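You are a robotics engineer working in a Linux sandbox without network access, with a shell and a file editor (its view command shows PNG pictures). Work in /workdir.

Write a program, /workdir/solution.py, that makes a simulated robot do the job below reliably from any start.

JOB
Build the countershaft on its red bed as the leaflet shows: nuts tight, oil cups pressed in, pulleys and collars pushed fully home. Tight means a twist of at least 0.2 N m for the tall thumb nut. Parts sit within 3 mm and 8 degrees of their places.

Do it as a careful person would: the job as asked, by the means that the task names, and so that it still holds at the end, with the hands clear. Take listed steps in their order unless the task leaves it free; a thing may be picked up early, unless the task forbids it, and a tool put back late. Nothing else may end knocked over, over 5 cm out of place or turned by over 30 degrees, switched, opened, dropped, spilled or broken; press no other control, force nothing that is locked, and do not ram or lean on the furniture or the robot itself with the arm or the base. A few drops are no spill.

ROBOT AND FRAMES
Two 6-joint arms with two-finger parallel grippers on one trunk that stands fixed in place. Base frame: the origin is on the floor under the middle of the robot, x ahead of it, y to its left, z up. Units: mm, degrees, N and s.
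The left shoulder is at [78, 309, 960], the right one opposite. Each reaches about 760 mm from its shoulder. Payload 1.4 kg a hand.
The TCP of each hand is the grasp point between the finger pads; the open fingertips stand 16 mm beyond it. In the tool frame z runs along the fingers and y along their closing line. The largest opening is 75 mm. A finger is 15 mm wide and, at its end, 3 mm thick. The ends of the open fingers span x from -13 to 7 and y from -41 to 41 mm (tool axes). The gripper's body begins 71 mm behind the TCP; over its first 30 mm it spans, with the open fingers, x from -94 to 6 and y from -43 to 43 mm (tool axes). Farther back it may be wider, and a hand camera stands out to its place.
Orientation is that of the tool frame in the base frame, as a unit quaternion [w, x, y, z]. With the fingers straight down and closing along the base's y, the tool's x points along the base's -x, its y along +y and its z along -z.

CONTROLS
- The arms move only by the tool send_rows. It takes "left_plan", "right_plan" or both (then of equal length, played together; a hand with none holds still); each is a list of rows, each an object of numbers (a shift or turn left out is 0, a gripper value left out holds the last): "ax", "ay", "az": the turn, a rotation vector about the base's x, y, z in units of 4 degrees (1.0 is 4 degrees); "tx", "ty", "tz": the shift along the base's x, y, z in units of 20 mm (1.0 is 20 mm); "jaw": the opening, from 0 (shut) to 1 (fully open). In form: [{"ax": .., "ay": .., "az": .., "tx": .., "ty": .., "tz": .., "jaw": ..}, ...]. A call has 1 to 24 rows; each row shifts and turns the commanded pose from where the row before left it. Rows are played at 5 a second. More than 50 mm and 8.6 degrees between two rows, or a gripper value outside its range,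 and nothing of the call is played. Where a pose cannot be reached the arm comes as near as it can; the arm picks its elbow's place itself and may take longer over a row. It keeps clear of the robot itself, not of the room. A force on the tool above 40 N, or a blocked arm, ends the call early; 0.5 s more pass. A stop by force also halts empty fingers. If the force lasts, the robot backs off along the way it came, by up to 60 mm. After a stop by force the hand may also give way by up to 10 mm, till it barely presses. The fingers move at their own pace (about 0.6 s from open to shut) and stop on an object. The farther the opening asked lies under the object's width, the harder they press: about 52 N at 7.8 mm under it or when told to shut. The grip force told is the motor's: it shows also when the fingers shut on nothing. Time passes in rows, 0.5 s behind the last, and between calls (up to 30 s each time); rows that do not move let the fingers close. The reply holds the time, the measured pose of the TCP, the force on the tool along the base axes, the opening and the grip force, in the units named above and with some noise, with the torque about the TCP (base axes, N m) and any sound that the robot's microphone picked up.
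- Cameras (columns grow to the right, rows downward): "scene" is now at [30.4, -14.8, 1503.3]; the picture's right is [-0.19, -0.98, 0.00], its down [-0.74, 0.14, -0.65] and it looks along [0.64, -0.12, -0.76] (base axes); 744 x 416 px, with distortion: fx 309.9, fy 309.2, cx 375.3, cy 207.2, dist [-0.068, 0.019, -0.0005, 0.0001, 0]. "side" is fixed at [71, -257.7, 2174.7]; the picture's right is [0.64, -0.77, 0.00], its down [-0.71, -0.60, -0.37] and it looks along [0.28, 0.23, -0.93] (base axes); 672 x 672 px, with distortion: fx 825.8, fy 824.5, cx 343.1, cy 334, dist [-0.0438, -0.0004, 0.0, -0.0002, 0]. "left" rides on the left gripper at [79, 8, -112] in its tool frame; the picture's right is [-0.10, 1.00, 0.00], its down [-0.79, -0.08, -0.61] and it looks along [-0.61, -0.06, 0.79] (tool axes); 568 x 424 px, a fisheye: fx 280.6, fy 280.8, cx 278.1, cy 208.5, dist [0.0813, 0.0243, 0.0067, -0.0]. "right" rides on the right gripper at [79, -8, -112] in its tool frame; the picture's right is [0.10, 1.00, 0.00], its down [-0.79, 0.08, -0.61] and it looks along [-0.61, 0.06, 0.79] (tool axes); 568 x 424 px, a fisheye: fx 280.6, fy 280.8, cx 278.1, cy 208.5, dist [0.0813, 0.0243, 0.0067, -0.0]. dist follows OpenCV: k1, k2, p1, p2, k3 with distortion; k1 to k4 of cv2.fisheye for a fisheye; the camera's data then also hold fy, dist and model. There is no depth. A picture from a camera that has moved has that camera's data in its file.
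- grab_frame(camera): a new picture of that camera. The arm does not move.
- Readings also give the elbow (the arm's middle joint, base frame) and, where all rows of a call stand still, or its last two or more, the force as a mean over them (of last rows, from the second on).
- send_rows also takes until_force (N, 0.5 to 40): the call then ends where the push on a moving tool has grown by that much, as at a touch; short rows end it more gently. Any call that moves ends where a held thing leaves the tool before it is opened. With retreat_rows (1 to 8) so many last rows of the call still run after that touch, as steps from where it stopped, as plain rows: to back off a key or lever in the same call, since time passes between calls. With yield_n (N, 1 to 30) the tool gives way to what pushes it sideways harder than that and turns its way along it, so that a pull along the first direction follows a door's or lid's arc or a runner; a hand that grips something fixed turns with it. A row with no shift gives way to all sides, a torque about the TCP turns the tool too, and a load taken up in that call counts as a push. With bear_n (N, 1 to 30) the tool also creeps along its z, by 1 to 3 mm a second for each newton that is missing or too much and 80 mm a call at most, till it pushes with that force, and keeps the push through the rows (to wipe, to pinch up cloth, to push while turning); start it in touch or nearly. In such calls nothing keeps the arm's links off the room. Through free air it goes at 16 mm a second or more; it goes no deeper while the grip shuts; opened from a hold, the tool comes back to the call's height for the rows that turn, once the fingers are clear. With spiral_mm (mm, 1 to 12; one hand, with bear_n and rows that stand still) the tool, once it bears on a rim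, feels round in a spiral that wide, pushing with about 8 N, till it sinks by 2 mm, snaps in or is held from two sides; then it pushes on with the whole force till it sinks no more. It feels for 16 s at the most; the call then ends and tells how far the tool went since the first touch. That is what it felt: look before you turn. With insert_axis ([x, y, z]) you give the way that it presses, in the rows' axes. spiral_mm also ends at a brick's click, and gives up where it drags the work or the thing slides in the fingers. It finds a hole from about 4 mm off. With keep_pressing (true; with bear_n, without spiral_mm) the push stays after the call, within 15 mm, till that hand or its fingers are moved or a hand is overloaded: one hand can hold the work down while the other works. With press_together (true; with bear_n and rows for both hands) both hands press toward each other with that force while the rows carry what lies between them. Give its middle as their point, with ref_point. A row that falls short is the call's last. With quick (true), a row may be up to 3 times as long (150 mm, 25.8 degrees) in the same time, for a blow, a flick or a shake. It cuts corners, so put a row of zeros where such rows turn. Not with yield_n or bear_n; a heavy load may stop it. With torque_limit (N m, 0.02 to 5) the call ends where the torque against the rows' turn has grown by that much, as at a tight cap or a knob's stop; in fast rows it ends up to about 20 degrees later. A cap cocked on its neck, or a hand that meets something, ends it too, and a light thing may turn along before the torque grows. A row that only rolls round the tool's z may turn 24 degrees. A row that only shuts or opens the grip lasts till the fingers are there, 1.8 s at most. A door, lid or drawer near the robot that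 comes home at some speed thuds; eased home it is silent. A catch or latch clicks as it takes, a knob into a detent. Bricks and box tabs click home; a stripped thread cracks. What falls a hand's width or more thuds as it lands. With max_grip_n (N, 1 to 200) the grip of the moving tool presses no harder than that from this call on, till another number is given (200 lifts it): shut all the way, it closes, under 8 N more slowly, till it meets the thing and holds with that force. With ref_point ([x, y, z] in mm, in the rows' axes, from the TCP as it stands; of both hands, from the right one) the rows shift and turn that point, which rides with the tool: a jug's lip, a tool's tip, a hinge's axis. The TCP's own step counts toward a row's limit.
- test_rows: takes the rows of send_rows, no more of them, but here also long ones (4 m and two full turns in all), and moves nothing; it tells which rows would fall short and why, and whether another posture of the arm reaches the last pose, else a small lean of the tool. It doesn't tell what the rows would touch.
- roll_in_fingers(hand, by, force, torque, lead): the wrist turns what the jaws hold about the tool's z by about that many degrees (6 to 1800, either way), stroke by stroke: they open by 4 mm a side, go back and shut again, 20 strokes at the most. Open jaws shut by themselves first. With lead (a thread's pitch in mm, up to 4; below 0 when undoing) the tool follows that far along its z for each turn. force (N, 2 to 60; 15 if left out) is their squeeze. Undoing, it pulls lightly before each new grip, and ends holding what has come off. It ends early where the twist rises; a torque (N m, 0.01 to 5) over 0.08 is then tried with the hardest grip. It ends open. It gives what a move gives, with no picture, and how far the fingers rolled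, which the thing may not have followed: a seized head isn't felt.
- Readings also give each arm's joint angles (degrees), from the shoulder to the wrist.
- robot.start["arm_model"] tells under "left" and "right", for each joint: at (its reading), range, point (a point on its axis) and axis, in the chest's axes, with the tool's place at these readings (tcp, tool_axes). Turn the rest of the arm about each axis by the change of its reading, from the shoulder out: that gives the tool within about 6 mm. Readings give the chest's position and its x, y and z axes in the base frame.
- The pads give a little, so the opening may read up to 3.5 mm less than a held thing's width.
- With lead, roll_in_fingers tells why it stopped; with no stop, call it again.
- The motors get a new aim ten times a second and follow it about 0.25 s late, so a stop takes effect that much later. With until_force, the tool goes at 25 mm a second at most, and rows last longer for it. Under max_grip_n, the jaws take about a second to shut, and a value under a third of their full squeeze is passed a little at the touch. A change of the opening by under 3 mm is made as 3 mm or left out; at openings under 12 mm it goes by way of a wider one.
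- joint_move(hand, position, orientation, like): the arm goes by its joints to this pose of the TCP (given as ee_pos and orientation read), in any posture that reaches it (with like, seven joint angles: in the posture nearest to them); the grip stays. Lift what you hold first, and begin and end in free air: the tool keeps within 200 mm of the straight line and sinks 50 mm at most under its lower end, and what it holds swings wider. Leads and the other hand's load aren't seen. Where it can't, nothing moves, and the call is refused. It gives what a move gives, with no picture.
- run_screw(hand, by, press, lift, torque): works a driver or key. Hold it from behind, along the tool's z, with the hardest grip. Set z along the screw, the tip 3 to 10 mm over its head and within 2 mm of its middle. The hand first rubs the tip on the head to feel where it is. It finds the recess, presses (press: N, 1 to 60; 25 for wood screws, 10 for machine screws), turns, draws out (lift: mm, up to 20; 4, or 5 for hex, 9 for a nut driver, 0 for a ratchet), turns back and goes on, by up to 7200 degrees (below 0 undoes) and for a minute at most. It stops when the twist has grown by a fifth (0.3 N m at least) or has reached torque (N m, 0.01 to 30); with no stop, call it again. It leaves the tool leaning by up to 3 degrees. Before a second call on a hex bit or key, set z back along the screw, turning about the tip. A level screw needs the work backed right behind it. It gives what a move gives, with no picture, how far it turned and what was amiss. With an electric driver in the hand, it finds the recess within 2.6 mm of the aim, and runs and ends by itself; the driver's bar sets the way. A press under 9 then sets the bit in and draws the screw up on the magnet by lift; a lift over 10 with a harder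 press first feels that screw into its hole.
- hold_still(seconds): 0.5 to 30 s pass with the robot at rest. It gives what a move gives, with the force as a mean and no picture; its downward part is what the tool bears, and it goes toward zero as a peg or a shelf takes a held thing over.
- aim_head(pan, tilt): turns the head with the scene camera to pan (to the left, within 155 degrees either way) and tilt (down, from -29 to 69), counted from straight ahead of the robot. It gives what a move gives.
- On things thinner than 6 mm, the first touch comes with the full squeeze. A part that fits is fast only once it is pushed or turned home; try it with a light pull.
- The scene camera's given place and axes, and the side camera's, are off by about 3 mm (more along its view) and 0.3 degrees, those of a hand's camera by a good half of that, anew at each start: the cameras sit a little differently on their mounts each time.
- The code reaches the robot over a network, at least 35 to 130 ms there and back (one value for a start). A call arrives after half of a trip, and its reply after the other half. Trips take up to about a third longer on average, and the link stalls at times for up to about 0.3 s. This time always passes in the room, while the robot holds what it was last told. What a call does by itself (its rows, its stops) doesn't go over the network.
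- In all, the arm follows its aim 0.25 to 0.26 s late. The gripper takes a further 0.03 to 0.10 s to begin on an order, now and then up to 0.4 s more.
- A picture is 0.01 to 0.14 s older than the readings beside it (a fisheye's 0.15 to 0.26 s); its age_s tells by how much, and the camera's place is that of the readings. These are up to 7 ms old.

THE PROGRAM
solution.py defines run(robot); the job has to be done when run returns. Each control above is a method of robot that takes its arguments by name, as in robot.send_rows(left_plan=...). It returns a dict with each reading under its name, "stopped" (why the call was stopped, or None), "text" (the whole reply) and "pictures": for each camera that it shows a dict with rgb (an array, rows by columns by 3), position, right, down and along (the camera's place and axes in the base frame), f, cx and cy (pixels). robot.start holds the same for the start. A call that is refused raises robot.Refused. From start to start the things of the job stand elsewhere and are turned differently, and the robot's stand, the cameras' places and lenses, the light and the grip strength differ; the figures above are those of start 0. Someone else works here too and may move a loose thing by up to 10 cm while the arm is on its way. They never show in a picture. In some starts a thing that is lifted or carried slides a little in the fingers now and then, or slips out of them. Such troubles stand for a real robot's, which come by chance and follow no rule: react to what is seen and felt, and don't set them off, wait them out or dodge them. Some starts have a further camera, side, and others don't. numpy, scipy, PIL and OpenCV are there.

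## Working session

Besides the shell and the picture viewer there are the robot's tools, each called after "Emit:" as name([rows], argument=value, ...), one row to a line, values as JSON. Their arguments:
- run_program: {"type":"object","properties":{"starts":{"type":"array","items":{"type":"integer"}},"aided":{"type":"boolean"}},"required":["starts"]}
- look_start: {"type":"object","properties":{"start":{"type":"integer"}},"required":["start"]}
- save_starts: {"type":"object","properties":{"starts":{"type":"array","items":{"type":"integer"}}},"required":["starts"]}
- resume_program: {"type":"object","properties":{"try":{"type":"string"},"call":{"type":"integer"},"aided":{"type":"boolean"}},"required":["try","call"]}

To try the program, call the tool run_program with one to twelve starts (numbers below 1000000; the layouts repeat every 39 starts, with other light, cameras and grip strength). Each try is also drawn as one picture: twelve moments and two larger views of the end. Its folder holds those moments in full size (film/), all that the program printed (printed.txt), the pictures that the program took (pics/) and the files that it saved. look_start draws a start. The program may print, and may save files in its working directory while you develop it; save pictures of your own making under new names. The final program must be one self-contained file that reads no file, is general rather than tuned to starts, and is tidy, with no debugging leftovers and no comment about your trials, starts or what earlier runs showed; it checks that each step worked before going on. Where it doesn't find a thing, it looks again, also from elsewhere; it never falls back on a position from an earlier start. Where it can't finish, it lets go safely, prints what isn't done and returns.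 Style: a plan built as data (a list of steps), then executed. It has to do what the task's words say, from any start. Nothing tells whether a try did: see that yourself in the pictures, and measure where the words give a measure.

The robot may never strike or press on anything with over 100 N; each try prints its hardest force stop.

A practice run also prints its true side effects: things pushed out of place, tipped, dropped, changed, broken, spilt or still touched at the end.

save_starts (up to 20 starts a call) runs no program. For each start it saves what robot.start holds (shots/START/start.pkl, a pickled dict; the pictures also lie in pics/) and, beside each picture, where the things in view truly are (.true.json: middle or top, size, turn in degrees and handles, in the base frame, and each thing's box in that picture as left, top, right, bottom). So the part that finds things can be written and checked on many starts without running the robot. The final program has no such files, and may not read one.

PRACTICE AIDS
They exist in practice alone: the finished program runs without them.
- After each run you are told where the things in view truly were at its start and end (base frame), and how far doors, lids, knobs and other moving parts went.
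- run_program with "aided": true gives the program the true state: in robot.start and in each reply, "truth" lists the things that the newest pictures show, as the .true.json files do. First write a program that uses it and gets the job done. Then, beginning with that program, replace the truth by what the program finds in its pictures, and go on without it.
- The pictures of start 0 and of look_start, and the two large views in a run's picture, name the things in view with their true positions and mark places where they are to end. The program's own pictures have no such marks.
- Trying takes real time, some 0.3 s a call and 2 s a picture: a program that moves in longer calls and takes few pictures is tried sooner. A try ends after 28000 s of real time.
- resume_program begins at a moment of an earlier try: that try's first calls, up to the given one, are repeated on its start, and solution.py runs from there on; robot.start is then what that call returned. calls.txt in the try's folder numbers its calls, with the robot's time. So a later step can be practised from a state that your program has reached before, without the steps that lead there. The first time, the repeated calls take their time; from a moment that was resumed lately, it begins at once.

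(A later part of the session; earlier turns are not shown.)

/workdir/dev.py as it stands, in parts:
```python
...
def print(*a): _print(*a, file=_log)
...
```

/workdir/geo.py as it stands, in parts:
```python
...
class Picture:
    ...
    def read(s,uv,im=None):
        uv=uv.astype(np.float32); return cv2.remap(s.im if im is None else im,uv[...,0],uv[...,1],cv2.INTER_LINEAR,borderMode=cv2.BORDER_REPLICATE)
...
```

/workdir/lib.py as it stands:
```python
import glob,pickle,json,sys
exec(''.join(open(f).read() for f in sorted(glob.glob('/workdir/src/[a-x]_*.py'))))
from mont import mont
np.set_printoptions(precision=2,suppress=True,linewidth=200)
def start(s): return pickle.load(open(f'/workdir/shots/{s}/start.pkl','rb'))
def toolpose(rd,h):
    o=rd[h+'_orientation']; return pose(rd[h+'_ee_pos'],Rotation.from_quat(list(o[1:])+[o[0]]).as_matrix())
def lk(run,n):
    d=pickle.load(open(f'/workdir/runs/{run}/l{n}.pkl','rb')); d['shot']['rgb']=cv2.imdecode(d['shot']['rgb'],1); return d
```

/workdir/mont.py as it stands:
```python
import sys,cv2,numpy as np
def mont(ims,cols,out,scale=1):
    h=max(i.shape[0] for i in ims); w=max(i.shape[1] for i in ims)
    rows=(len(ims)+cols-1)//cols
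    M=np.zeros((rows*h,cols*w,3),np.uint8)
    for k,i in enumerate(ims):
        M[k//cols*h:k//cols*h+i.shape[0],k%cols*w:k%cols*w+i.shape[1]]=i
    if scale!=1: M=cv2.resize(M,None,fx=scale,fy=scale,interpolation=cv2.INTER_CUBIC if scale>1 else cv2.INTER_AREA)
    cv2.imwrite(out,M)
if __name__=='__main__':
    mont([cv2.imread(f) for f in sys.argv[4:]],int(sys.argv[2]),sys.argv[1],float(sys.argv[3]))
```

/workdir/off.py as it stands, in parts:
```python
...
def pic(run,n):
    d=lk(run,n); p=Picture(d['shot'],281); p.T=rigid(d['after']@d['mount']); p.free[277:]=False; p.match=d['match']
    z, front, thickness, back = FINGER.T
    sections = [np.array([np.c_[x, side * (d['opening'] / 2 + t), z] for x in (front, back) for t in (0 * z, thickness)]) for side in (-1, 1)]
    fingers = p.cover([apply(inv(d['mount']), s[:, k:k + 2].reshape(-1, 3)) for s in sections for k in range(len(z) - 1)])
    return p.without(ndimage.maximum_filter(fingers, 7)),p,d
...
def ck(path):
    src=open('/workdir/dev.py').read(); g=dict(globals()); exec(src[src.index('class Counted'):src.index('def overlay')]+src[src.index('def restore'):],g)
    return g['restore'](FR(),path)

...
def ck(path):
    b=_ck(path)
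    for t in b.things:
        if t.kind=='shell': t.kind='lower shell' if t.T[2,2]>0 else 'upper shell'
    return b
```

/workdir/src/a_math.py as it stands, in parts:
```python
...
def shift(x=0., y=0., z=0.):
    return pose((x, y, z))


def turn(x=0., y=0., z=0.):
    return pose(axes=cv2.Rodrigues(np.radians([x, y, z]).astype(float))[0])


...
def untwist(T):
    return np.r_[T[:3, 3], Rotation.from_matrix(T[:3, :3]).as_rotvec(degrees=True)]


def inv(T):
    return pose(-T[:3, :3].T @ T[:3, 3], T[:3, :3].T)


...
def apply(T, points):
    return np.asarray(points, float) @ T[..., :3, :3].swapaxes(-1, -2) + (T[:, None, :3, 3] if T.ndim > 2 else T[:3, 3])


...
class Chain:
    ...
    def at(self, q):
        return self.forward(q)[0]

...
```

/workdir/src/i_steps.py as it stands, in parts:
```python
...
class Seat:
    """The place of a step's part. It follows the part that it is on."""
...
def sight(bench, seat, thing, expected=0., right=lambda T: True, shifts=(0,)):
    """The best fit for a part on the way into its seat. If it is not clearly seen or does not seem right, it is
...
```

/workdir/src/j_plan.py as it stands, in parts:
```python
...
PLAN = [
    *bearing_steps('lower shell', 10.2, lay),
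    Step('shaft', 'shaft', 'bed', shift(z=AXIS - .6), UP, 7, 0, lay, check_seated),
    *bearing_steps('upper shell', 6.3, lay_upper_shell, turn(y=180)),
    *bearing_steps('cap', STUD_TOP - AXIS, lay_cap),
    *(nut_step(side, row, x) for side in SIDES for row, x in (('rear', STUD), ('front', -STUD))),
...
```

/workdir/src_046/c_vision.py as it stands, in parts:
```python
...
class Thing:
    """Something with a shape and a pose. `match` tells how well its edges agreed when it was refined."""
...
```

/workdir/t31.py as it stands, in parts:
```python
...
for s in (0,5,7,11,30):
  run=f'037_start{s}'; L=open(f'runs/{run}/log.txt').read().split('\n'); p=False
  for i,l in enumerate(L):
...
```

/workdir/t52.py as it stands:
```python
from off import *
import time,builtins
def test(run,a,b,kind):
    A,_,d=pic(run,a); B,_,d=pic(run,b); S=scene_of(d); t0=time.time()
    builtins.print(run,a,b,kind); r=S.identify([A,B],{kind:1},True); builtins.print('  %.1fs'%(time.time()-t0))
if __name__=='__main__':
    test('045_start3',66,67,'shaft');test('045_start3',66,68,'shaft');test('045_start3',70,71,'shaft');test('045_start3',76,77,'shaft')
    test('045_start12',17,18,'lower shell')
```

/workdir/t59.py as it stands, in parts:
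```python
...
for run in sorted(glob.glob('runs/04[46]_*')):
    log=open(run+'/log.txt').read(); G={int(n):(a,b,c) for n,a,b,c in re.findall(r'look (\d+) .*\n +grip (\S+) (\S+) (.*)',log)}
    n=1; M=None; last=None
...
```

```bash
cd /workdir && cat t57.py; cat off.py; cat dev.py; cat xc.py; grep -n "gauge upper\|== .*upper\|shove\|== .* cap\|gauge cap\|laid" runs/046_start26/log.txt | head -40
```

```text
from t52 import *
import lib
for run,c,ns,k in (('045_start9',119,(32,33,34,35),2),('045_start6',280,None,3),('045_start12',44,(17,18),0)):
    b=ck('runs/%s/t%d.ck'%(run,c))
    if k==3: k=[j for j,s in enumerate(PLAN) if s.name not in b.placed][0]; ns=(b.robot.pics+1,b.robot.pics+2,b.robot.pics+3)
    seat=Seat(b,PLAN[k]); b.things=[t for t in b.things if t not in b.loose(PLAN[k].kind)]
    for n in ns:
        P=pic(run,n)[0]; lib.survey=lambda *a:P; b.busy=None; lib.print=lambda *a:0
        t=sight(b,seat,Thing(PLAN[k].kind,seat.at()),shifts=range(-15,16)); print(run,n,round(t.match,2),untwist(inv(seat.at())@t.T),round(b.evidence([P],t),2))
from lib import *
class Fake:
    def __init__(s,n): s.start=start(n); s.n=0
def truth_of(n):
    d=json.load(open(f'/workdir/shots/{n}/pics/000_scene.true.json')); return d['things'] if isinstance(d,dict) else d
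BEDS=np.load('/workdir/beds.npy')
TRAYL=[]
for y, s in ((212, 1), (-152, -1)):
    TRAYL += [('lower shell', 465, y, 773.9), ('upper shell', 530, y, 752), ('cap', 615, y, 752), ('nut', 465, y + 68 * s, 752), ('nut', 530, y + 68 * s, 752), ('oil cup', 615, y + 68 * s, 754)]
TRAYL += [('spacer', 464.5, 348, 765.2), ('vee pulley', 550.6, 348, 781), ('collar', 635.5, 348, 766.4), ('flanged pulley', 499.2, -288, 778.8), ('collar', 600.3, -288, 766.4)]
def pic(run,n):
    d=lk(run,n); p=Picture(d['shot'],281); p.T=rigid(d['after']@d['mount']); p.free[277:]=False; p.match=d['match']
    z, front, thickness, back = FINGER.T
    sections = [np.array([np.c_[x, side * (d['opening'] / 2 + t), z] for x in (front, back) for t in (0 * z, thickness)]) for side in (-1, 1)]
    fingers = p.cover([apply(inv(d['mount']), s[:, k:k + 2].reshape(-1, 3)) for s in sections for k in range(len(z) - 1)])
    return p.without(ndimage.maximum_filter(fingers, 7)),p,d
class FR:
    def __init__(s): s.start=None; s.Refused=Exception
def ck(path):
    src=open('/workdir/dev.py').read(); g=dict(globals()); exec(src[src.index('class Counted'):src.index('def overlay')]+src[src.index('def restore'):],g)
    return g['restore'](FR(),path)

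def scene_of(d,holders=[]):
    S=Scene(); S.things=[Thing(('lower shell' if T[2,2]>0 else 'upper shell') if k=='shell' else k,T) for k,T,_,_ in d['things']]; S.holders=holders; return S
SHAPES['shell']=SHAPES['lower shell']; KINDS['shell']=KINDS['lower shell']
_ck=ck
def ck(path):
    b=_ck(path)
    for t in b.things:
        if t.kind=='shell': t.kind='lower shell' if t.T[2,2]>0 else 'upper shell'
    return b


# ------------- DEV ONLY
import pickle, time
TILT = False; T0 = time.time()
np.set_printoptions(precision=2, suppress=True, linewidth=200)
_print = print; _log = open('log.txt', 'w', buffering=1)
def print(*a): _print(*a, file=_log)
class Counted:
    def __init__(s, robot, n=0): s.r, s.start, s.Refused, s.n, s.pics = robot, robot.start, robot.Refused, n, 0
    def __getattr__(s, k):
        def call(**kw):
            s.n += 1; r = getattr(s.r, k)(**kw); s.last = r
            odd = [l for l in r['text'].split('\n') if l and not l.startswith(('left_', 'right_', 'chest', 'head', 'clock', 'left joints', 'right joints', 'truth'))]
            if odd and k != 'grab_frame': print('   !', k, [l[:300] for l in odd])
            s.truth = r.get('truth', None) or s.__dict__.get('truth'); s.clock = r.get('clock', s.__dict__.get('clock'))
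            return r
        return call
def overlay(picture, things, name):
    im = cv2.resize(picture.rgb[:290 if picture.fisheye else None, :, ::-1].astype(np.uint8), None, fx=3, fy=3, interpolation=cv2.INTER_CUBIC)
    solids = [picture.solid(t) for t in things]
    for k, (s, M) in enumerate(solids):
        if norm(apply(M, s.centre)) - s.radius > 330: continue
        p = picture.outline(s, M, [o for o in solids[:k] + solids[k + 1:] if norm(o[1][:3, 3] - M[:3, 3]) < o[0].radius + s.radius + 30], 4)[0]
        if len(p):
            for u, v in picture.project(p): cv2.circle(im, (int((u + .5) * 48 - 8), int((v + .5) * 48 - 8)), 10, (255, 255, 0), -1, cv2.LINE_AA, 4)
    cv2.imwrite(name, im[::-1, ::-1], [cv2.IMWRITE_JPEG_QUALITY, 85])
def truths(r):
    tr = r.get('truth') or []; return tr['things'] if isinstance(tr, dict) else tr
_glance, _check = Bench.glance, Bench.check_grip
def glance(self, arm):
    T0 = arm.tool
    pre = dict(things=[(t.kind, t.T, t.slack, t.pivot) for t in self.things], held=arm.held and (arm.held.kind, arm.grip), tool=arm.tool, mount=arm.mount, q=arm.q, order=arm.order, pull=arm.pull, opening=arm.opening, hand=arm.hand, load=arm.load, call=self.robot.n + 1, reply={k: v for k, v in arm.reply.items() if k not in ('pictures', 'truth', 'text')})
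    picture, bare = _glance(self, arm); self.robot.pics += 1
    shot = dict(self.robot.last['pictures'][arm.hand]); shot['rgb'] = cv2.imencode('.png', shot['rgb'])[1]; tr = truths(self.robot.last)
    pickle.dump(dict(pre, shot=shot, after=arm.tool, match=picture.match, truth=tr), open(f'l{self.robot.pics}.pkl', 'wb'))
    print(f'  look {self.robot.pics} c{self.robot.n} {arm.hand[0]} m{picture.match:.2f} d', gap(T0, arm.tool).round(1), 'p %.1f' % arm.pull[0])
    if TILT and tr: print('      tilts', [(round(x['centre'][1]), round(x['centre'][2]), x['tilt']) for x in tr if 'shell' in x['name'] and x['centre'][2] > 785])
    if not arm.held: overlay(picture, self.things, f'o{self.robot.pics}.jpg')
    return picture, bare
def check_grip(self, arm, picture, slack, odds=None):
    g0 = arm.carried; _check(self, arm, picture, slack, odds); tr = truths(self.robot.last); t = arm.held; o = ''
    if tr:
        bed = [x for x in tr if 'bed' in x['name']]; off = np.array(bed[0]['centre']) - self.placed['bed'].middle if bed else self.__dict__.get('off', 0); self.off = off
        x = min(tr, key=lambda x: norm(x['centre'] - t.middle - off)); o = 'true-est', (x['centre'] - t.middle - off).round(1), x['tilt']
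    print('    held %.2f' % t.match, gap(g0, arm.carried).round(1), *o)
    overlay(picture, self.things + [t], f'o{self.robot.pics}.jpg')
Bench.glance, Bench.check_grip = glance, check_grip
def dev_trouble(b, name, e):
    _print('TROUBLE', name, 'c', b.robot.n, 'look', b.robot.pics, str(e)[:90]); checkpoint(b, 't%d' % b.robot.n)
def checkpoint(b, name):
    r = b.robot; st = {k: v for k, v in b.__dict__.items() if k != 'robot'}
    def plain(o, memo):
        if isinstance(o, (Thing, Arm, Chain)):
            if id(o) not in memo:
                memo[id(o)] = d = {'__c': type(o).__name__}
                d.update({k: plain(v, memo) for k, v in o.__dict__.items() if k not in ('robot', 'shape', 'reply')})
            return memo[id(o)]
        if isinstance(o, dict): return {k: plain(v, memo) for k, v in o.items()}
        if type(o) in (list, tuple): return type(o)(plain(v, memo) for v in o)
        return o
    pickle.dump((r.n, r.pics, plain(st, {})), open(name + '.ck', 'wb')); print('CHECKPOINT', name, 'call', r.n, 'clock', r.clock, 'real', round(time.time() - T0))
def restore(robot, path):
    n, pics, st = pickle.load(open(path, 'rb')); r = Counted(robot, n); r.pics = pics; memo = {}
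    def back(o):
        if isinstance(o, dict) and '__c' in o:
            if id(o) not in memo:
                memo[id(o)] = x = object.__new__(globals()[o['__c']])
                x.__dict__.update({k: back(v) for k, v in o.items() if k != '__c'})
                if o['__c'] == 'Thing': x.shape = SHAPES[x.kind]
                if o['__c'] == 'Arm': x.robot = r
            return memo[id(o)]
        if isinstance(o, dict): return {k: back(v) for k, v in o.items()}
        if isinstance(o, (list, tuple)): return type(o)(back(v) for v in o)
        return o
    b = object.__new__(Bench); b.__dict__.update(back(st)); b.robot = r
    return b
def resync(b):
    for a in b.arms.values(): a.note(b.robot.start); a.jump(a.chain.at(a.q+a.lag.mean(0)))
def report(b):
    r=truths(b.robot.grab_frame(camera='scene'))
    bed=[x for x in r if 'bed' in x['name']]
    if bed:
        B=inv(shift(*bed[0]['centre'][:2],740)@turn(z=bed[0]['yaw']+90))
        for x in r: print('  T',x['name'],apply(B,x['centre']).round(1),x['yaw']-bed[0]['yaw'],x['tilt'])
def go(b,first=0,last=None):
    for k,step in list(enumerate(PLAN))[first:last]:
        if not persist(b,step.name,lambda attempt: perform(b,step,attempt)): _print('GAVE UP',step.name); break
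        checkpoint(b,'s%d'%k)
    persist(b,'clear',lambda attempt: leave(b)); report(b); _print('end: real',round(time.time()-T0),'cpu',round(time.process_time()),'calls',b.robot.n,'pics',b.robot.pics,'MB',__import__('resource').getrusage(0).ru_maxrss//1000)
def setup(robot):
    b=Bench(Counted(robot))
    if not persist(b,'stock',lambda attempt: take_stock(b)): return
    print('missing',missing(b)); checkpoint(b,'stock'); return b
58:  laid [ 0.9  -0.37 -0.76  0.13  0.41  0.28]
83:  laid [ 0.72  0.12 -1.05  0.06  0.33 -0.25]
108:  laid [ 0.19 -0.04 -0.26  0.19  0.3  -0.01]
112:== left upper shell left score -4.6 [530.31 218.07 760.25] z [ 0.54 -0.02 -0.84] [ 0.54  0.08 -0.84] stop None c 112 t 209.7
130:  laid [-0.21  1.68 -0.05  0.06 -0.08 -0.33]
132:  shove [ 0.17  6.92  0.38 -1.52  0.15 -0.91]
133:  shoved [ 0.29  8.51  0.25 -1.87  0.17 -1.03] 49.3
135:  gauge upper shell 0.5 0.48 [ 0.12 -0.37  0.15 -0.53  0.01  0.94]
137:  gauge upper shell 0.54 0.54 [ 0.41  0.01  0.19  0.43 -0.59  0.5 ]
139:== right upper shell right score -5.5 [ 540.81 -148.55  760.25] z [ 0.63  0.   -0.78] [ 0.62  0.09 -0.78] stop None c 162 t 273.5
157:  laid [ 0.09 -0.14  0.83 -0.08 -0.06 -0.14]
159:  shove [ 1.17  3.4   2.12 -0.07  0.22 -0.49]
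160:  shoved [ 0.61  3.9   1.75 -0.14  0.07 -0.45] 41.3
162:  gauge upper shell 0.68 0.71 [  0.21   0.42   0.53   0.15 -16.29   0.34]
164:  gauge upper shell 0.69 0.69 [ 0.31  0.72  0.59 -0.41 -0.18 -0.52]
166:== left cap left score -4.6 [615.53 215.84 764.45] z [ 0.54 -0.02 -0.84] [ 0.54  0.08 -0.84] stop None c 199 t 325.9
186:  laid [-0.26 -0.11  8.37  0.68  1.06  0.33]
188:  gauge cap 0.35 0.73 [ 0.38 -0.82  6.51 -5.43  0.45  0.03]
190:  gauge cap 0.28 0.77 [-0.11 -0.54  7.22 -5.83  0.7   0.06]
201:== left cap left score -5.1 [601.32 107.17 826.1 ] z [ 0.58 -0.   -0.81] [ 0.58  0.08 -0.81] stop None c 238 t 388.9
221:  laid [-0.05  0.01  8.54  0.59  0.87  0.41]
223:  gauge cap 0.33 0.74 [ 0.47 -0.68  6.84 -5.27  0.36  0.13]
227:  gauge cap 0.23 0.74 [ 0.29 -0.43  7.24 -5.72  0.31  0.11]
238:== left cap left score -5.3 [602.08 107.21 825.73] z [ 0.54  0.   -0.84] [ 0.54  0.08 -0.84] stop None c 274 t 444.9
258:  laid [ 0.29 -0.49  8.39  0.3   1.21  0.24]
260:  gauge cap 0.3 0.73 [ 0.46 -0.59  6.91 -5.08  0.46  0.06]
262:  gauge cap 0.26 0.74 [ 0.26 -0.58  7.15 -5.83  0.44  0.22]
273:== left cap left score -5.8 [601.61 107.15 826.03] z [ 0.54 -0.01 -0.84] [ 0.54  0.08 -0.84] stop None c 308 t 497.0
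292:  laid [-0.51 -0.34  8.48  0.67  1.33  0.38]
294:  gauge cap 0.34 0.74 [ 0.1  -0.62  6.57 -5.55  0.25  0.18]
296:  gauge cap 0.26 0.76 [-0.23 -0.53  7.25 -5.81  0.52  0.22]
307:== left cap left score -5.6 [601.07 107.28 826.13] z [ 0.63  0.01 -0.78] [ 0.62  0.09 -0.78] stop None c 341 t 547.1
327:  laid [-0.38 -0.21  8.72  0.47  1.02  0.15]
329:  gauge cap 0.39 0.68 [ 0.14 -0.14  6.8  -4.44  0.69  0.8 ]
331:  gauge cap 0.3 0.72 [ 0.41 -0.52  6.8  -5.34  0.53  0.14]
335:  gauge cap 0.25 0.74 [ 0.12 -0.53  7.33 -5.77  0.65  0.29]
346:== left cap left score -5.6 [601.41 107.26 826.21] z [ 0.63  0.01 -0.78] [ 0.62  0.09 -0.78] stop None c 376 t 600.5
366:  laid [-0.55 -0.26  8.63  0.31  0.82  0.31]
368:  gauge cap 0.29 0.73 [ 0.38 -0.63  6.87 -5.45  0.3   0.13]
370:  gauge cap 0.27 0.76 [ 0.21 -0.4   7.14 -5.8   0.29  0.18]
```

```bash
cd /workdir && sed -n 128,138p runs/046_start26/log.txt; cat t52.py | head -20; grep -n "shell\|'cap'\|'shaft'" src/b_shapes.py src/e_kinds.py; sed -n '/^def seek/,/^def [a-z]*(/p' src/c_vision.py; sed -n '/^def refine/,/^def [a-z]*(/p' src/c_vision.py
```

```text
    held 0.54 [-0.  -0.  -0.2 -0.   0.1 -0. ] true-est [0.8 0.8 0.5] 179
  peck 0 -6.6 [ 0.09  0.27 -0.  ] part [-0.12  1.75 -0.25  0.03 -0.02  0.34]
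  laid [-0.21  1.68 -0.05  0.06 -0.08 -0.33]
  look 40 c156 l m0.69 d [ 0.2 -0.1  0.1  0.   0.1  0.1] p 1.0
  shove [ 0.17  6.92  0.38 -1.52  0.15 -0.91]
  shoved [ 0.29  8.51  0.25 -1.87  0.17 -1.03] 49.3
  look 41 c160 l m0.71 d [ 0.   0.4  0.2  0.1 -0.   0.1] p 1.0
  gauge upper shell 0.5 0.48 [ 0.12 -0.37  0.15 -0.53  0.01  0.94]
  look 42 c162 l m0.73 d [-0.4 -0.1 -0.3  0.1  0.1  0.1] p -1.0
  gauge upper shell 0.54 0.54 [ 0.41  0.01  0.19  0.43 -0.59  0.5 ]
CHECKPOINT s3 call 162 clock 273.5 real 588
from off import *
import time,builtins
def test(run,a,b,kind):
    A,_,d=pic(run,a); B,_,d=pic(run,b); S=scene_of(d); t0=time.time()
    builtins.print(run,a,b,kind); r=S.identify([A,B],{kind:1},True); builtins.print('  %.1fs'%(time.time()-t0))
if __name__=='__main__':
    test('045_start3',66,67,'shaft');test('045_start3',66,68,'shaft');test('045_start3',70,71,'shaft');test('045_start3',76,77,'shaft')
    test('045_start12',17,18,'lower shell')
src/b_shapes.py:168:def shell_slabs():
src/b_shapes.py:179:    'cap': cap_slabs(),
src/b_shapes.py:180:    'lower shell': shell_slabs(),
src/b_shapes.py:181:    'upper shell': shell_slabs(),
src/b_shapes.py:182:    'shaft': wheel([(36.35, 12), (36.35, 9.85), (73.3, 9.85), (73.3, 7.85), (123, 7.85)], matt=.15),
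src/e_kinds.py:44:def shell(*kit):
src/e_kinds.py:71:    'lower shell': shell(LEVEL, 4.4, 'blocks'),
src/e_kinds.py:72:    'upper shell': shell(turn(y=180), 0, None),
src/e_kinds.py:73:    'cap': Kind('red', HALF_TURN, (LEVEL, 0, None), 1.2, cap_holds(),
src/e_kinds.py:75:    'shaft': Kind('steel', WHEEL, (LEVEL, 10.5, None), 5, fan(24, (0, 0, 0), -8, tilts=range(-45, 46, 15), yaw=90),
def seek(picture, guesses, changes, blockers, count=3, blur=1.3):
    """Tries each guess after each of the changes, and gives the best few, refined, the best first."""
    tries = []
    for guess in guesses:
        shape, M = picture.solid(guess)
        scores = picture.scan(*picture.outline(shape, M, blockers, 4)[:2], M @ guess.pivot, changes, blur)
        tries.append((scores.max(), guess.after(changes[scores.argmax()])))
    best = [refine(thing, [(picture, blockers)]) for _, thing in sorted(tries, key=lambda t: -t[0])[:count]]
    return sorted(best, key=lambda t: -t.match)


def register(picture, things):
def refine(thing, views, widths=(2, 1.3, .9, .7)):
    """A copy of a thing, moved within its slack till its edges agree with pictures, each with what blocks it there."""
    thing, drift = copy.copy(thing), np.zeros(6)
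    for width in widths:
        samples = []
        for picture, blockers in views:
            shape, M = picture.solid(thing)
            points, tangents, matt = picture.outline(shape, M, blockers)
            if len(points):
                pixels, normals, rate = picture.across(points, tangents)
                samples.append((leverage(points, normals[:, None] @ rate, M @ thing.pivot)[:, 0],
                                *picture.steps(pixels, normals, 2.5 * width, matt)))
        if not samples:
            thing.match = 0.
            break
        change, match = snap(*map(np.concatenate, zip(*samples)), width, 1 / np.maximum(thing.slack, 1e-3) ** 2, drift)
        thing, drift = thing.after(change), drift + change
        thing.match = match.sum() / (len(match) + 5)
    return thing


def seek(picture, guesses, changes, blockers, count=3, blur=1.3):
```

```bash
cd /workdir && sed -n 150,198p src/b_shapes.py; sed -n 25,75p src/e_kinds.py; python3 - <<'E'
import cv2
ims=[]
for n in (41,42):
    im=cv2.imread(f'runs/046_start26/o{n}.jpg'); print(im.shape); ims.append(im)
import numpy as np
cv2.imwrite('v/m.jpg',np.vstack(ims))
E
```

```text
    side = np.vstack([[(-45.9, 15.5), (45.9, 15.5), (41.25, 65.9)], arc(14.2, 0, -180, 17, (0, 65.9)), [(-41.25, 65.9)]])
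    slabs = [block(-54.4, 54.4, -84.7, 84.7, 15.5)]
    for y in (-PEDESTAL, PEDESTAL):
        slabs.append(Slab('y', y - 13.95, y + 13.95, side))
        for x in (-STUD, STUD):
            slabs += lathe('z', [(AXIS, 3.7), (91.2, 3.7)], centre=(x, y), rims=(True, False), matt=.12)
            slabs += lathe('z', [(91.2, 3), (91.9, 3)], centre=(x, y), rims=(False, True))
    return slabs


def cap_slabs():
    right = [(41, 0), (41, EAR), (20.5, EAR), (13.25, 25.9)]
    side = np.vstack([right, [(-x, z) for x, z in right[::-1]], arc(14.4, 180, 0, 17)])
    holes = [(-STUD, EAR, 4.4), (STUD, EAR, 4.4), (0, 25.9, 3.15)]
    return [Slab('y', -13.95, 13.95, side)] + [
        Slab('z', z - .01, z, circle(r, (x, 0)), rims=(False, True)) for x, z, r in holes]


def shell_slabs():
    def half(outer, inner):
        return np.vstack([arc(outer, 0, -180, 19), arc(inner, -180, 0, 19)])
    return [Slab('y', -17.4, -14.55, half(17.5, 10.2), rims=(True, False)),
            Slab('y', -14.55, 14.55, half(13.9, 10.2), rims=(False, False), matt=.5),
            Slab('y', 14.55, 17.4, half(17.5, 10.2), rims=(False, True))] + [
        Slab('y', y - .005, y + .005, half(17.5, 13.9), rims=(True, False)) for y in (-14.55, 14.55)]


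SHAPES = {kind: Shape(slabs) for kind, slabs in {
    'bed': bed_slabs(),
    'cap': cap_slabs(),
    'lower shell': shell_slabs(),
    'upper shell': shell_slabs(),
    'shaft': wheel([(36.35, 12), (36.35, 9.85), (73.3, 9.85), (73.3, 7.85), (123, 7.85)], matt=.15),
    'nut': lathe('z', [(0, 7.2), (17.1, 7.2), (17.1, 12.3), (NUT_TOP, 12.3)], 4.3),
    'oil cup': lathe('z', [(0, 3), (6.7, 3), (6.7, 5), (12.5, 5), (12.5, 7.95), (26.8, 8.05)], rims=(True, False), matt=.5)
    + lathe('z', [(26.8, 8.5), (29.6, 8.5)], rims=(False, False), matt=.5)
    + lathe('z', [(29.6, 8.5), (30.6, 7.6)], rims=(False, True), matt=.5),
    'spacer': wheel([(4.7, 12.95)], 8.1),
    'collar': wheel([(6, 15.2)], 8.2),
    'vee pulley': wheel([(3.15, 19.25), (6.45, 28.75), (9.75, 28.75)], 8.3),
    'flanged pulley': wheel([(12.2, 21.7), (12.2, 26.65), (14.7, 26.65)], 10),
    'blocks': [block(6 * a, 14 * a, -10, 10, 11) for a in (-1, 1)],
    'peg': lathe('z', [(0, 3.5), (8, 3.5)]),
    'socket': lathe('z', [(0, 8), (8, 8)]),
    'chocks': [block(-15, 15, -9, 9, 5.4)],
    'tray': [block(-139.65, 139.65, -104.55, 104.55, 11.5)],
    'rest': [block(-29.6, 29.6, -99.55, 99.55, 11.4)] + [
        block(4.6 * a, 15.8 * a, 50.3 * b, 62.9 * b, 26.6) for a in (-1, 1) for b in (-1, 1)],
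}.items()}


def stem(material, weight, width, height, holder, lift, lean):
    """A round part that stands upright and is held by its head."""
    rests = [(turn(x=90), about('x', (-30, 0, 30))), (turn(x=lean), []), (turn(x=180), about('x', (-25, 0)))]
    return Kind(material, about('z', range(0, 360, 15)), (LEVEL, lift, holder), weight,
                fan(width, (0, 0, height), -5) + fan(width, (0, 0, height), -2.5, 2), rests)


def ring(kind, material, weight, short):
    """A ring that stands on its edge and is held by its faces, or else by its rim."""
    radius, half, _ = SHAPES[kind].corners.max(0)
    holds = fan(2 * half, (0, 0, 0), short, tilts=(0, 5)) if short else []
    for depth, cost in ((7, 0), (5, 1), (2.5, 3)):
        holds += fan(2 * radius, (0, half - 1.2, 0), -min(depth, radius - 8), cost + 8 * bool(short), range(0, 181, 10), -90)
    return Kind(material, WHEEL, (LEVEL, .3, 'chocks'), weight, holds,
                [(turn(x=90), about('x', (0, 20))), (LEVEL, about('x', (-10, 0, 10)))])


def shell(*kit):
    """Half a bearing, held by its end faces, or else across its flanges."""
    holds = (fan(34.8, (0, 0, -13), -.5, tilts=range(-90, 91, 3)) + fan(34.8, (0, 0, 0), 13.2, tilts=range(117, 244, 3))
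             + fan(34.8, (0, 0, -11.5), -.5, 3, (-51, -48, -45, 45, 48, 51))
             + fan(35, (0, 0, -2), -5, 6, yaw=90) + fan(35, (0, 0, -2.5), 0, 8, range(165, 196, 5), 90))
    rests = [(LEVEL, [*about('y', (-95, -50, 0, 50, 95)), *TOPPLE]), (turn(y=180), [*about('y', (-35, 0, 35)), *TOPPLE]),
             (turn(x=90), about('x', (-12, 0, 12)))]
    return Kind('bronze', HALF_TURN, kit, .3, holds, rests)


def cap_holds():
    """By the hump's ends; upside down by an ear's ends; on its side by an ear's top and bottom."""
    holds = fan(28, (0, 0, 19), -4, 4)
    for side in (-1, 0, 1):
        holds += fan(28, (11 * side, 0, 0), 19.5, 2.75 * abs(side), range(-69, 70, 3))
    for x in (-STUD, STUD):
        holds += fan(28, (x, 0, 5), -3, 6, range(120, 241, 10))
        holds += [Hold(6, EAR, turn(x=-90) @ pinch((x, -EAR / 2, 8), aim(*lean), -3)) for lean in grid(range(-45, 46, 15), (0, 180))]
    return holds


HALF_TURN, TOPPLE = about('z', (0, 180)), about('x', (-42, 42))
WHEEL = (about('y', range(0, 360, 10))[:, None] @ HALF_TURN).reshape(-1, 4, 4)
KINDS = {
    'bed': Kind('red', HALF_TURN, (LEVEL, 0, None)),
    'tray': Kind('wood', HALF_TURN, (LEVEL, 0, None)),
    'rest': Kind('wood', HALF_TURN, (LEVEL, 0, None)),
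    'lower shell': shell(LEVEL, 4.4, 'blocks'),
    'upper shell': shell(turn(y=180), 0, None),
    'cap': Kind('red', HALF_TURN, (LEVEL, 0, None), 1.2, cap_holds(),
                [(LEVEL, [LEVEL, *TOPPLE]), (turn(x=90), about('x', (0, 35))), (turn(y=180), [])]),
    'shaft': Kind('steel', WHEEL, (LEVEL, 10.5, None), 5, fan(24, (0, 0, 0), -8, tilts=range(-45, 46, 15), yaw=90),
(843, 1704, 3)
(843, 1704, 3)
```

View /workdir/v/m.jpg

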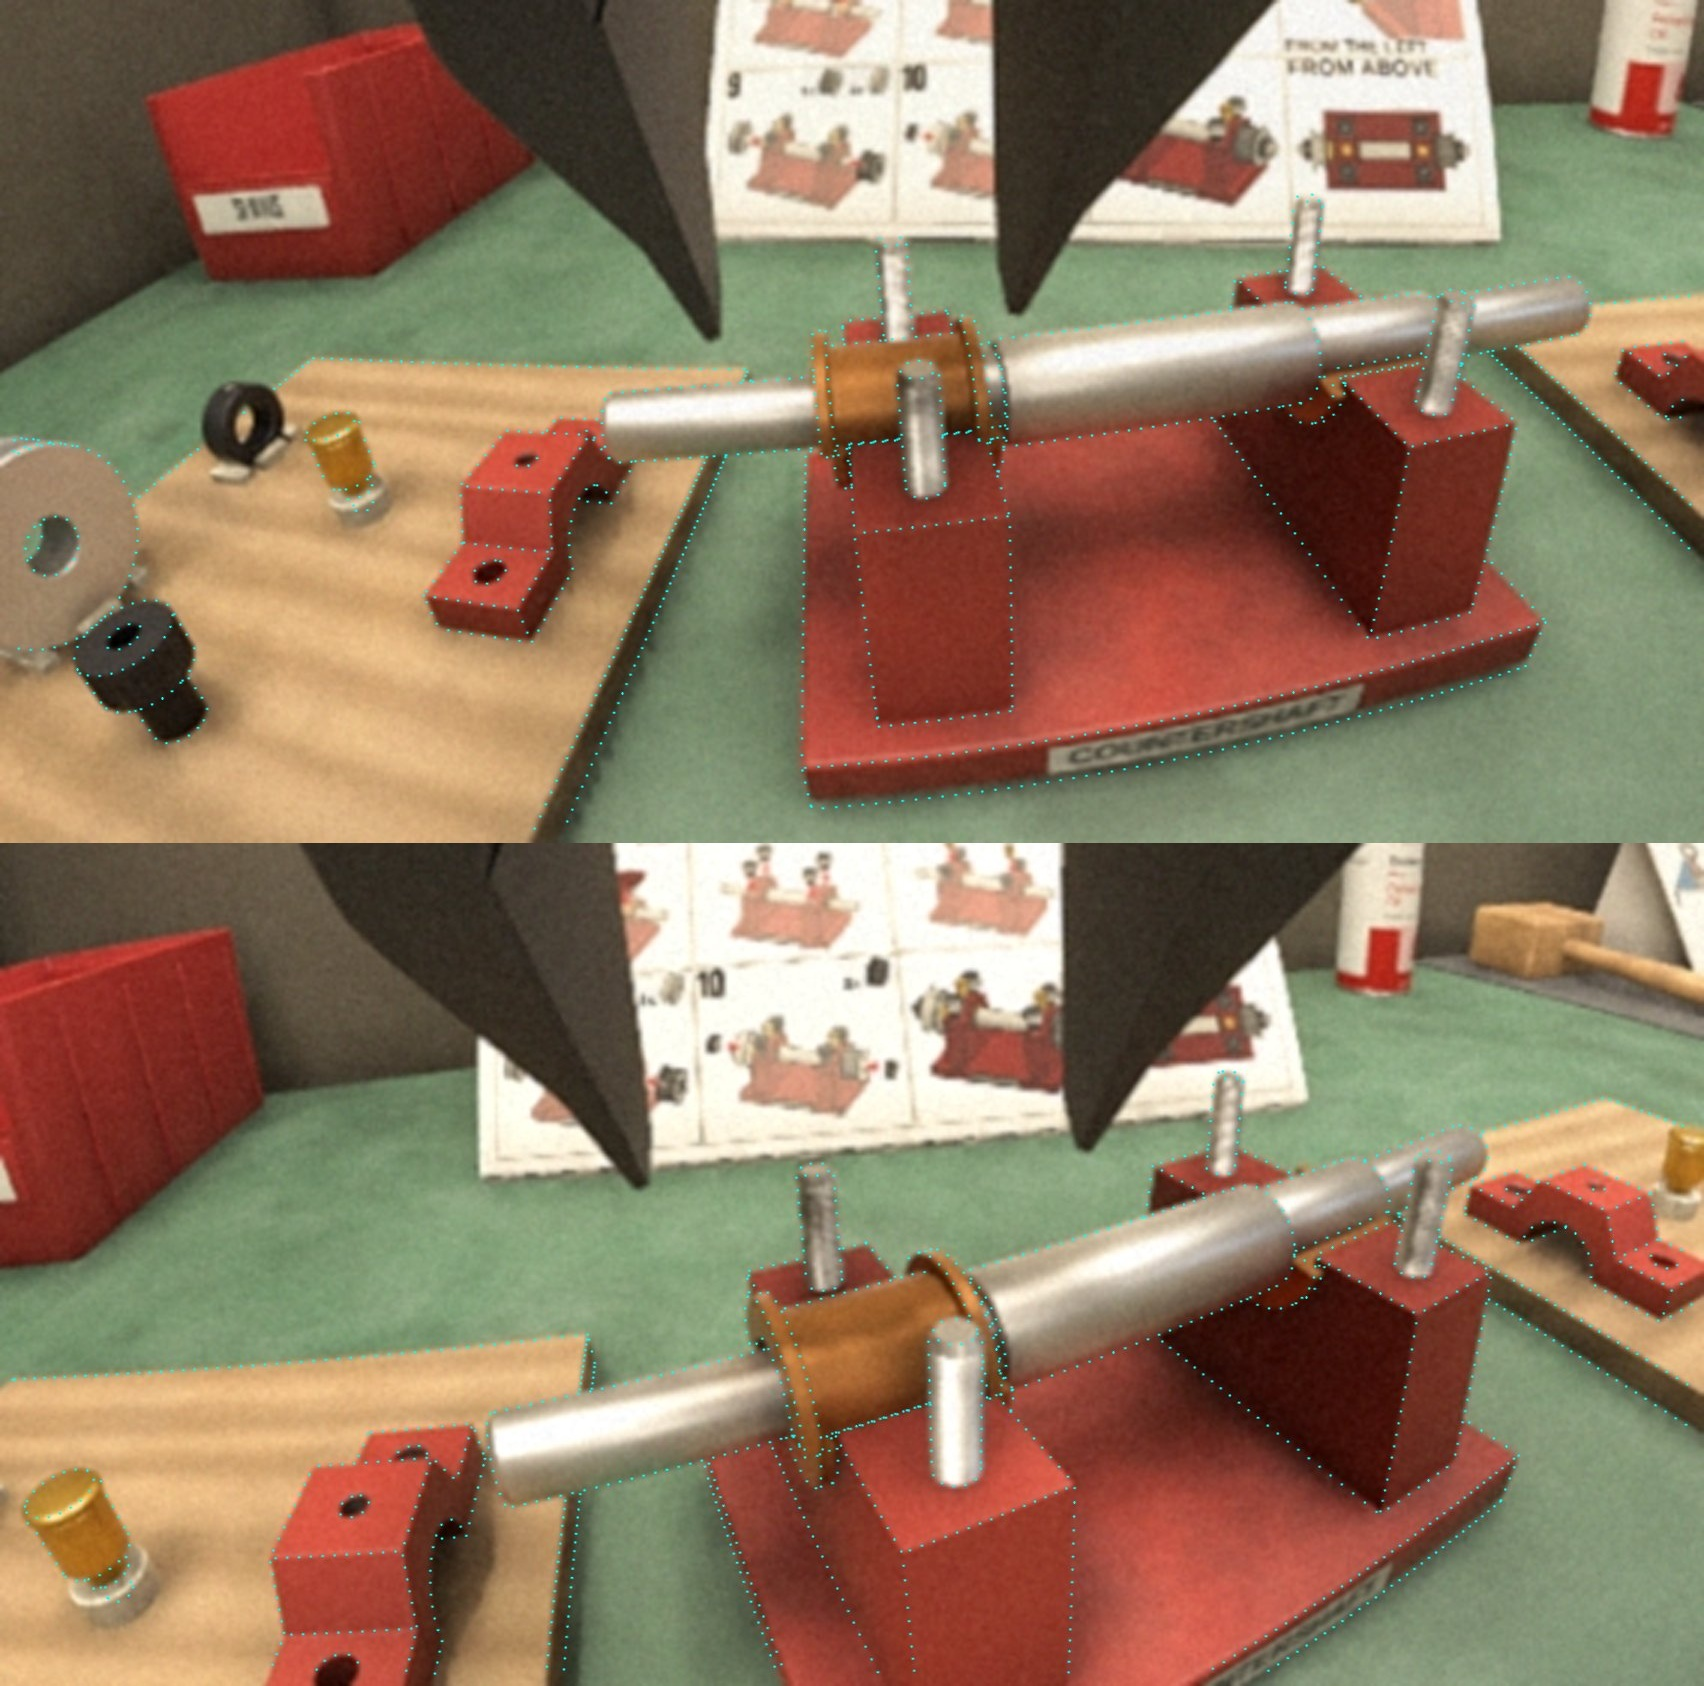

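```bash
cd /workdir && cat > t60.py <<'E'
from off import *
import lib,re,glob,builtins,sys
lib.print=lambda *a:0
for run in sys.argv[1:]:
    L=open(f'runs/{run}/log.txt').read().split('\n'); look=None; name=None
    for l in L:
        m=re.match(r'  look (\d+)',l)
        if m: look=int(m[1])
        m=re.match(r'== (\w+ \w+ shell)',l)
        if m: name=m[1]
        if l.startswith('  gauge upper'):
            k=[s.name for s in PLAN].index(name)
            b=ck(f'runs/{run}/s{k-1}.ck'); seat=Seat(b,PLAN[k]); P,_,d=pic(run,look); lib.survey=lambda *a:P; b.busy=None
            o=[]
            for sh in ([0],np.arange(-6,6.1,.5)):
                t=sight(b,seat,Thing('upper shell',seat.at()),shifts=sh); o+= [round(t.match,2),untwist(inv(seat.at())@t.T)[[1,2,4]].round(1)]
            tr=d['truth']; bed=[x for x in tr if 'bed' in x['name']]; ty=None
            if bed:
                B=inv(shift(*bed[0]['centre'][:2],740)@turn(z=bed[0]['yaw']+90))
                ty=[(apply(B,x['centre'])[1:]).round(1) for x in tr if 'shell' in x['name'] and x['centre'][2]>805]
            builtins.print(run,look,name[:5],*o,ty)
E
python3 t60.py 046_start26 046_start15 046_start16 046_start17 046_start19 046_start20 046_start21 046_start23 2>&1 | cut -c1-170; grep -n "^PEDESTAL\|PEDESTAL,.*=" src/*.py | head -3
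```

```text
046_start26 41 left  0.55 [-0.5 -0.1 -1.5] 0.67 [ 2.1 -0.3 23.6] [array([57.6, 75. ])]
046_start26 42 left  0.54 [-0.1 -0.3 -0.2] 0.67 [ 2.2 -0.  -0.2] [array([57.6, 75. ])]
046_start26 50 right 0.7 [ 0.4  0.7 -0.1] 0.7 [ 0.4  0.7 -0.1] [array([58.5, 75. ]), array([-54.4,  74. ])]
046_start26 51 right 0.68 [ 0.6  0.7 -0.3] 0.68 [ 0.6  0.7 -0.3] [array([58.5, 75. ]), array([-54.4,  74. ])]
046_start15 41 left  0.67 [0.5 0.1 0.1] 0.67 [0.5 0.1 0.1] [array([54.9, 74. ])]
046_start15 49 right 0.54 [-0.1  0.2 -0.9] 0.67 [-3.   0.  17.5] [array([54.7, 74. ]), array([-58.1,  75. ])]
046_start16 46 left  0.57 [ 0.3 -0.1 -1.1] 0.73 [ 3.1  0.1 -0.1] [array([57.3, 75. ])]
046_start16 54 right 0.71 [-0.2  0.3 -1.1] 0.71 [-0.2  0.3 -1.1] [array([58.2, 75. ]), array([-55.1,  74. ])]
046_start17 41 left  0.68 [ 0.   0.1 -1. ] 0.68 [ 0.   0.1 -1. ] [array([54., 74.])]
046_start17 49 right 0.76 [-0.4  0.3  0.1] 0.76 [-0.4  0.3  0.1] [array([55., 74.]), array([-55.1,  74. ])]
046_start19 56 left  0.72 [ 0.6 -0.2 23.5] 0.72 [ 0.6 -0.2 23.3] [array([54.4, 74. ])]
046_start19 64 right 0.74 [ 0.4  0.4 -1.4] 0.74 [ 0.4  0.4 -1.4] [array([54.4, 74. ]), array([-54.3,  74. ])]
046_start20 41 left  0.56 [ 0.4 -0.2 -1.7] 0.56 [ 0.4 -0.2 -1.7] [array([54.6, 74. ])]
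046_start20 77 right 0.66 [-0.8  0.1 -0.9] 0.66 [-0.8  0.1 -0.9] [array([54.6, 74. ]), array([-55.7,  74. ])]
046_start21 98 left  0.67 [0.1 0.4 0.1] 0.67 [0.1 0.4 0.1] [array([54.9, 74. ])]
046_start21 106 right 0.73 [-0.8  0.3 -1. ] 0.73 [-0.8  0.3 -1. ] [array([54.9, 74. ]), array([-54.9,  74. ])]
046_start23 41 left  0.64 [0.  0.2 0.1] 0.64 [0.  0.2 0.1] [array([54.5, 74. ])]
046_start23 49 right 0.72 [-0.1  0.3 -0.9] 0.72 [-0.1  0.3 -0.9] [array([55.4, 74. ]), array([-54.5,  74. ])]
src/b_shapes.py:144:PEDESTAL, AXIS, STUD, STUD_TOP = 55., 66., 30., 92.
```

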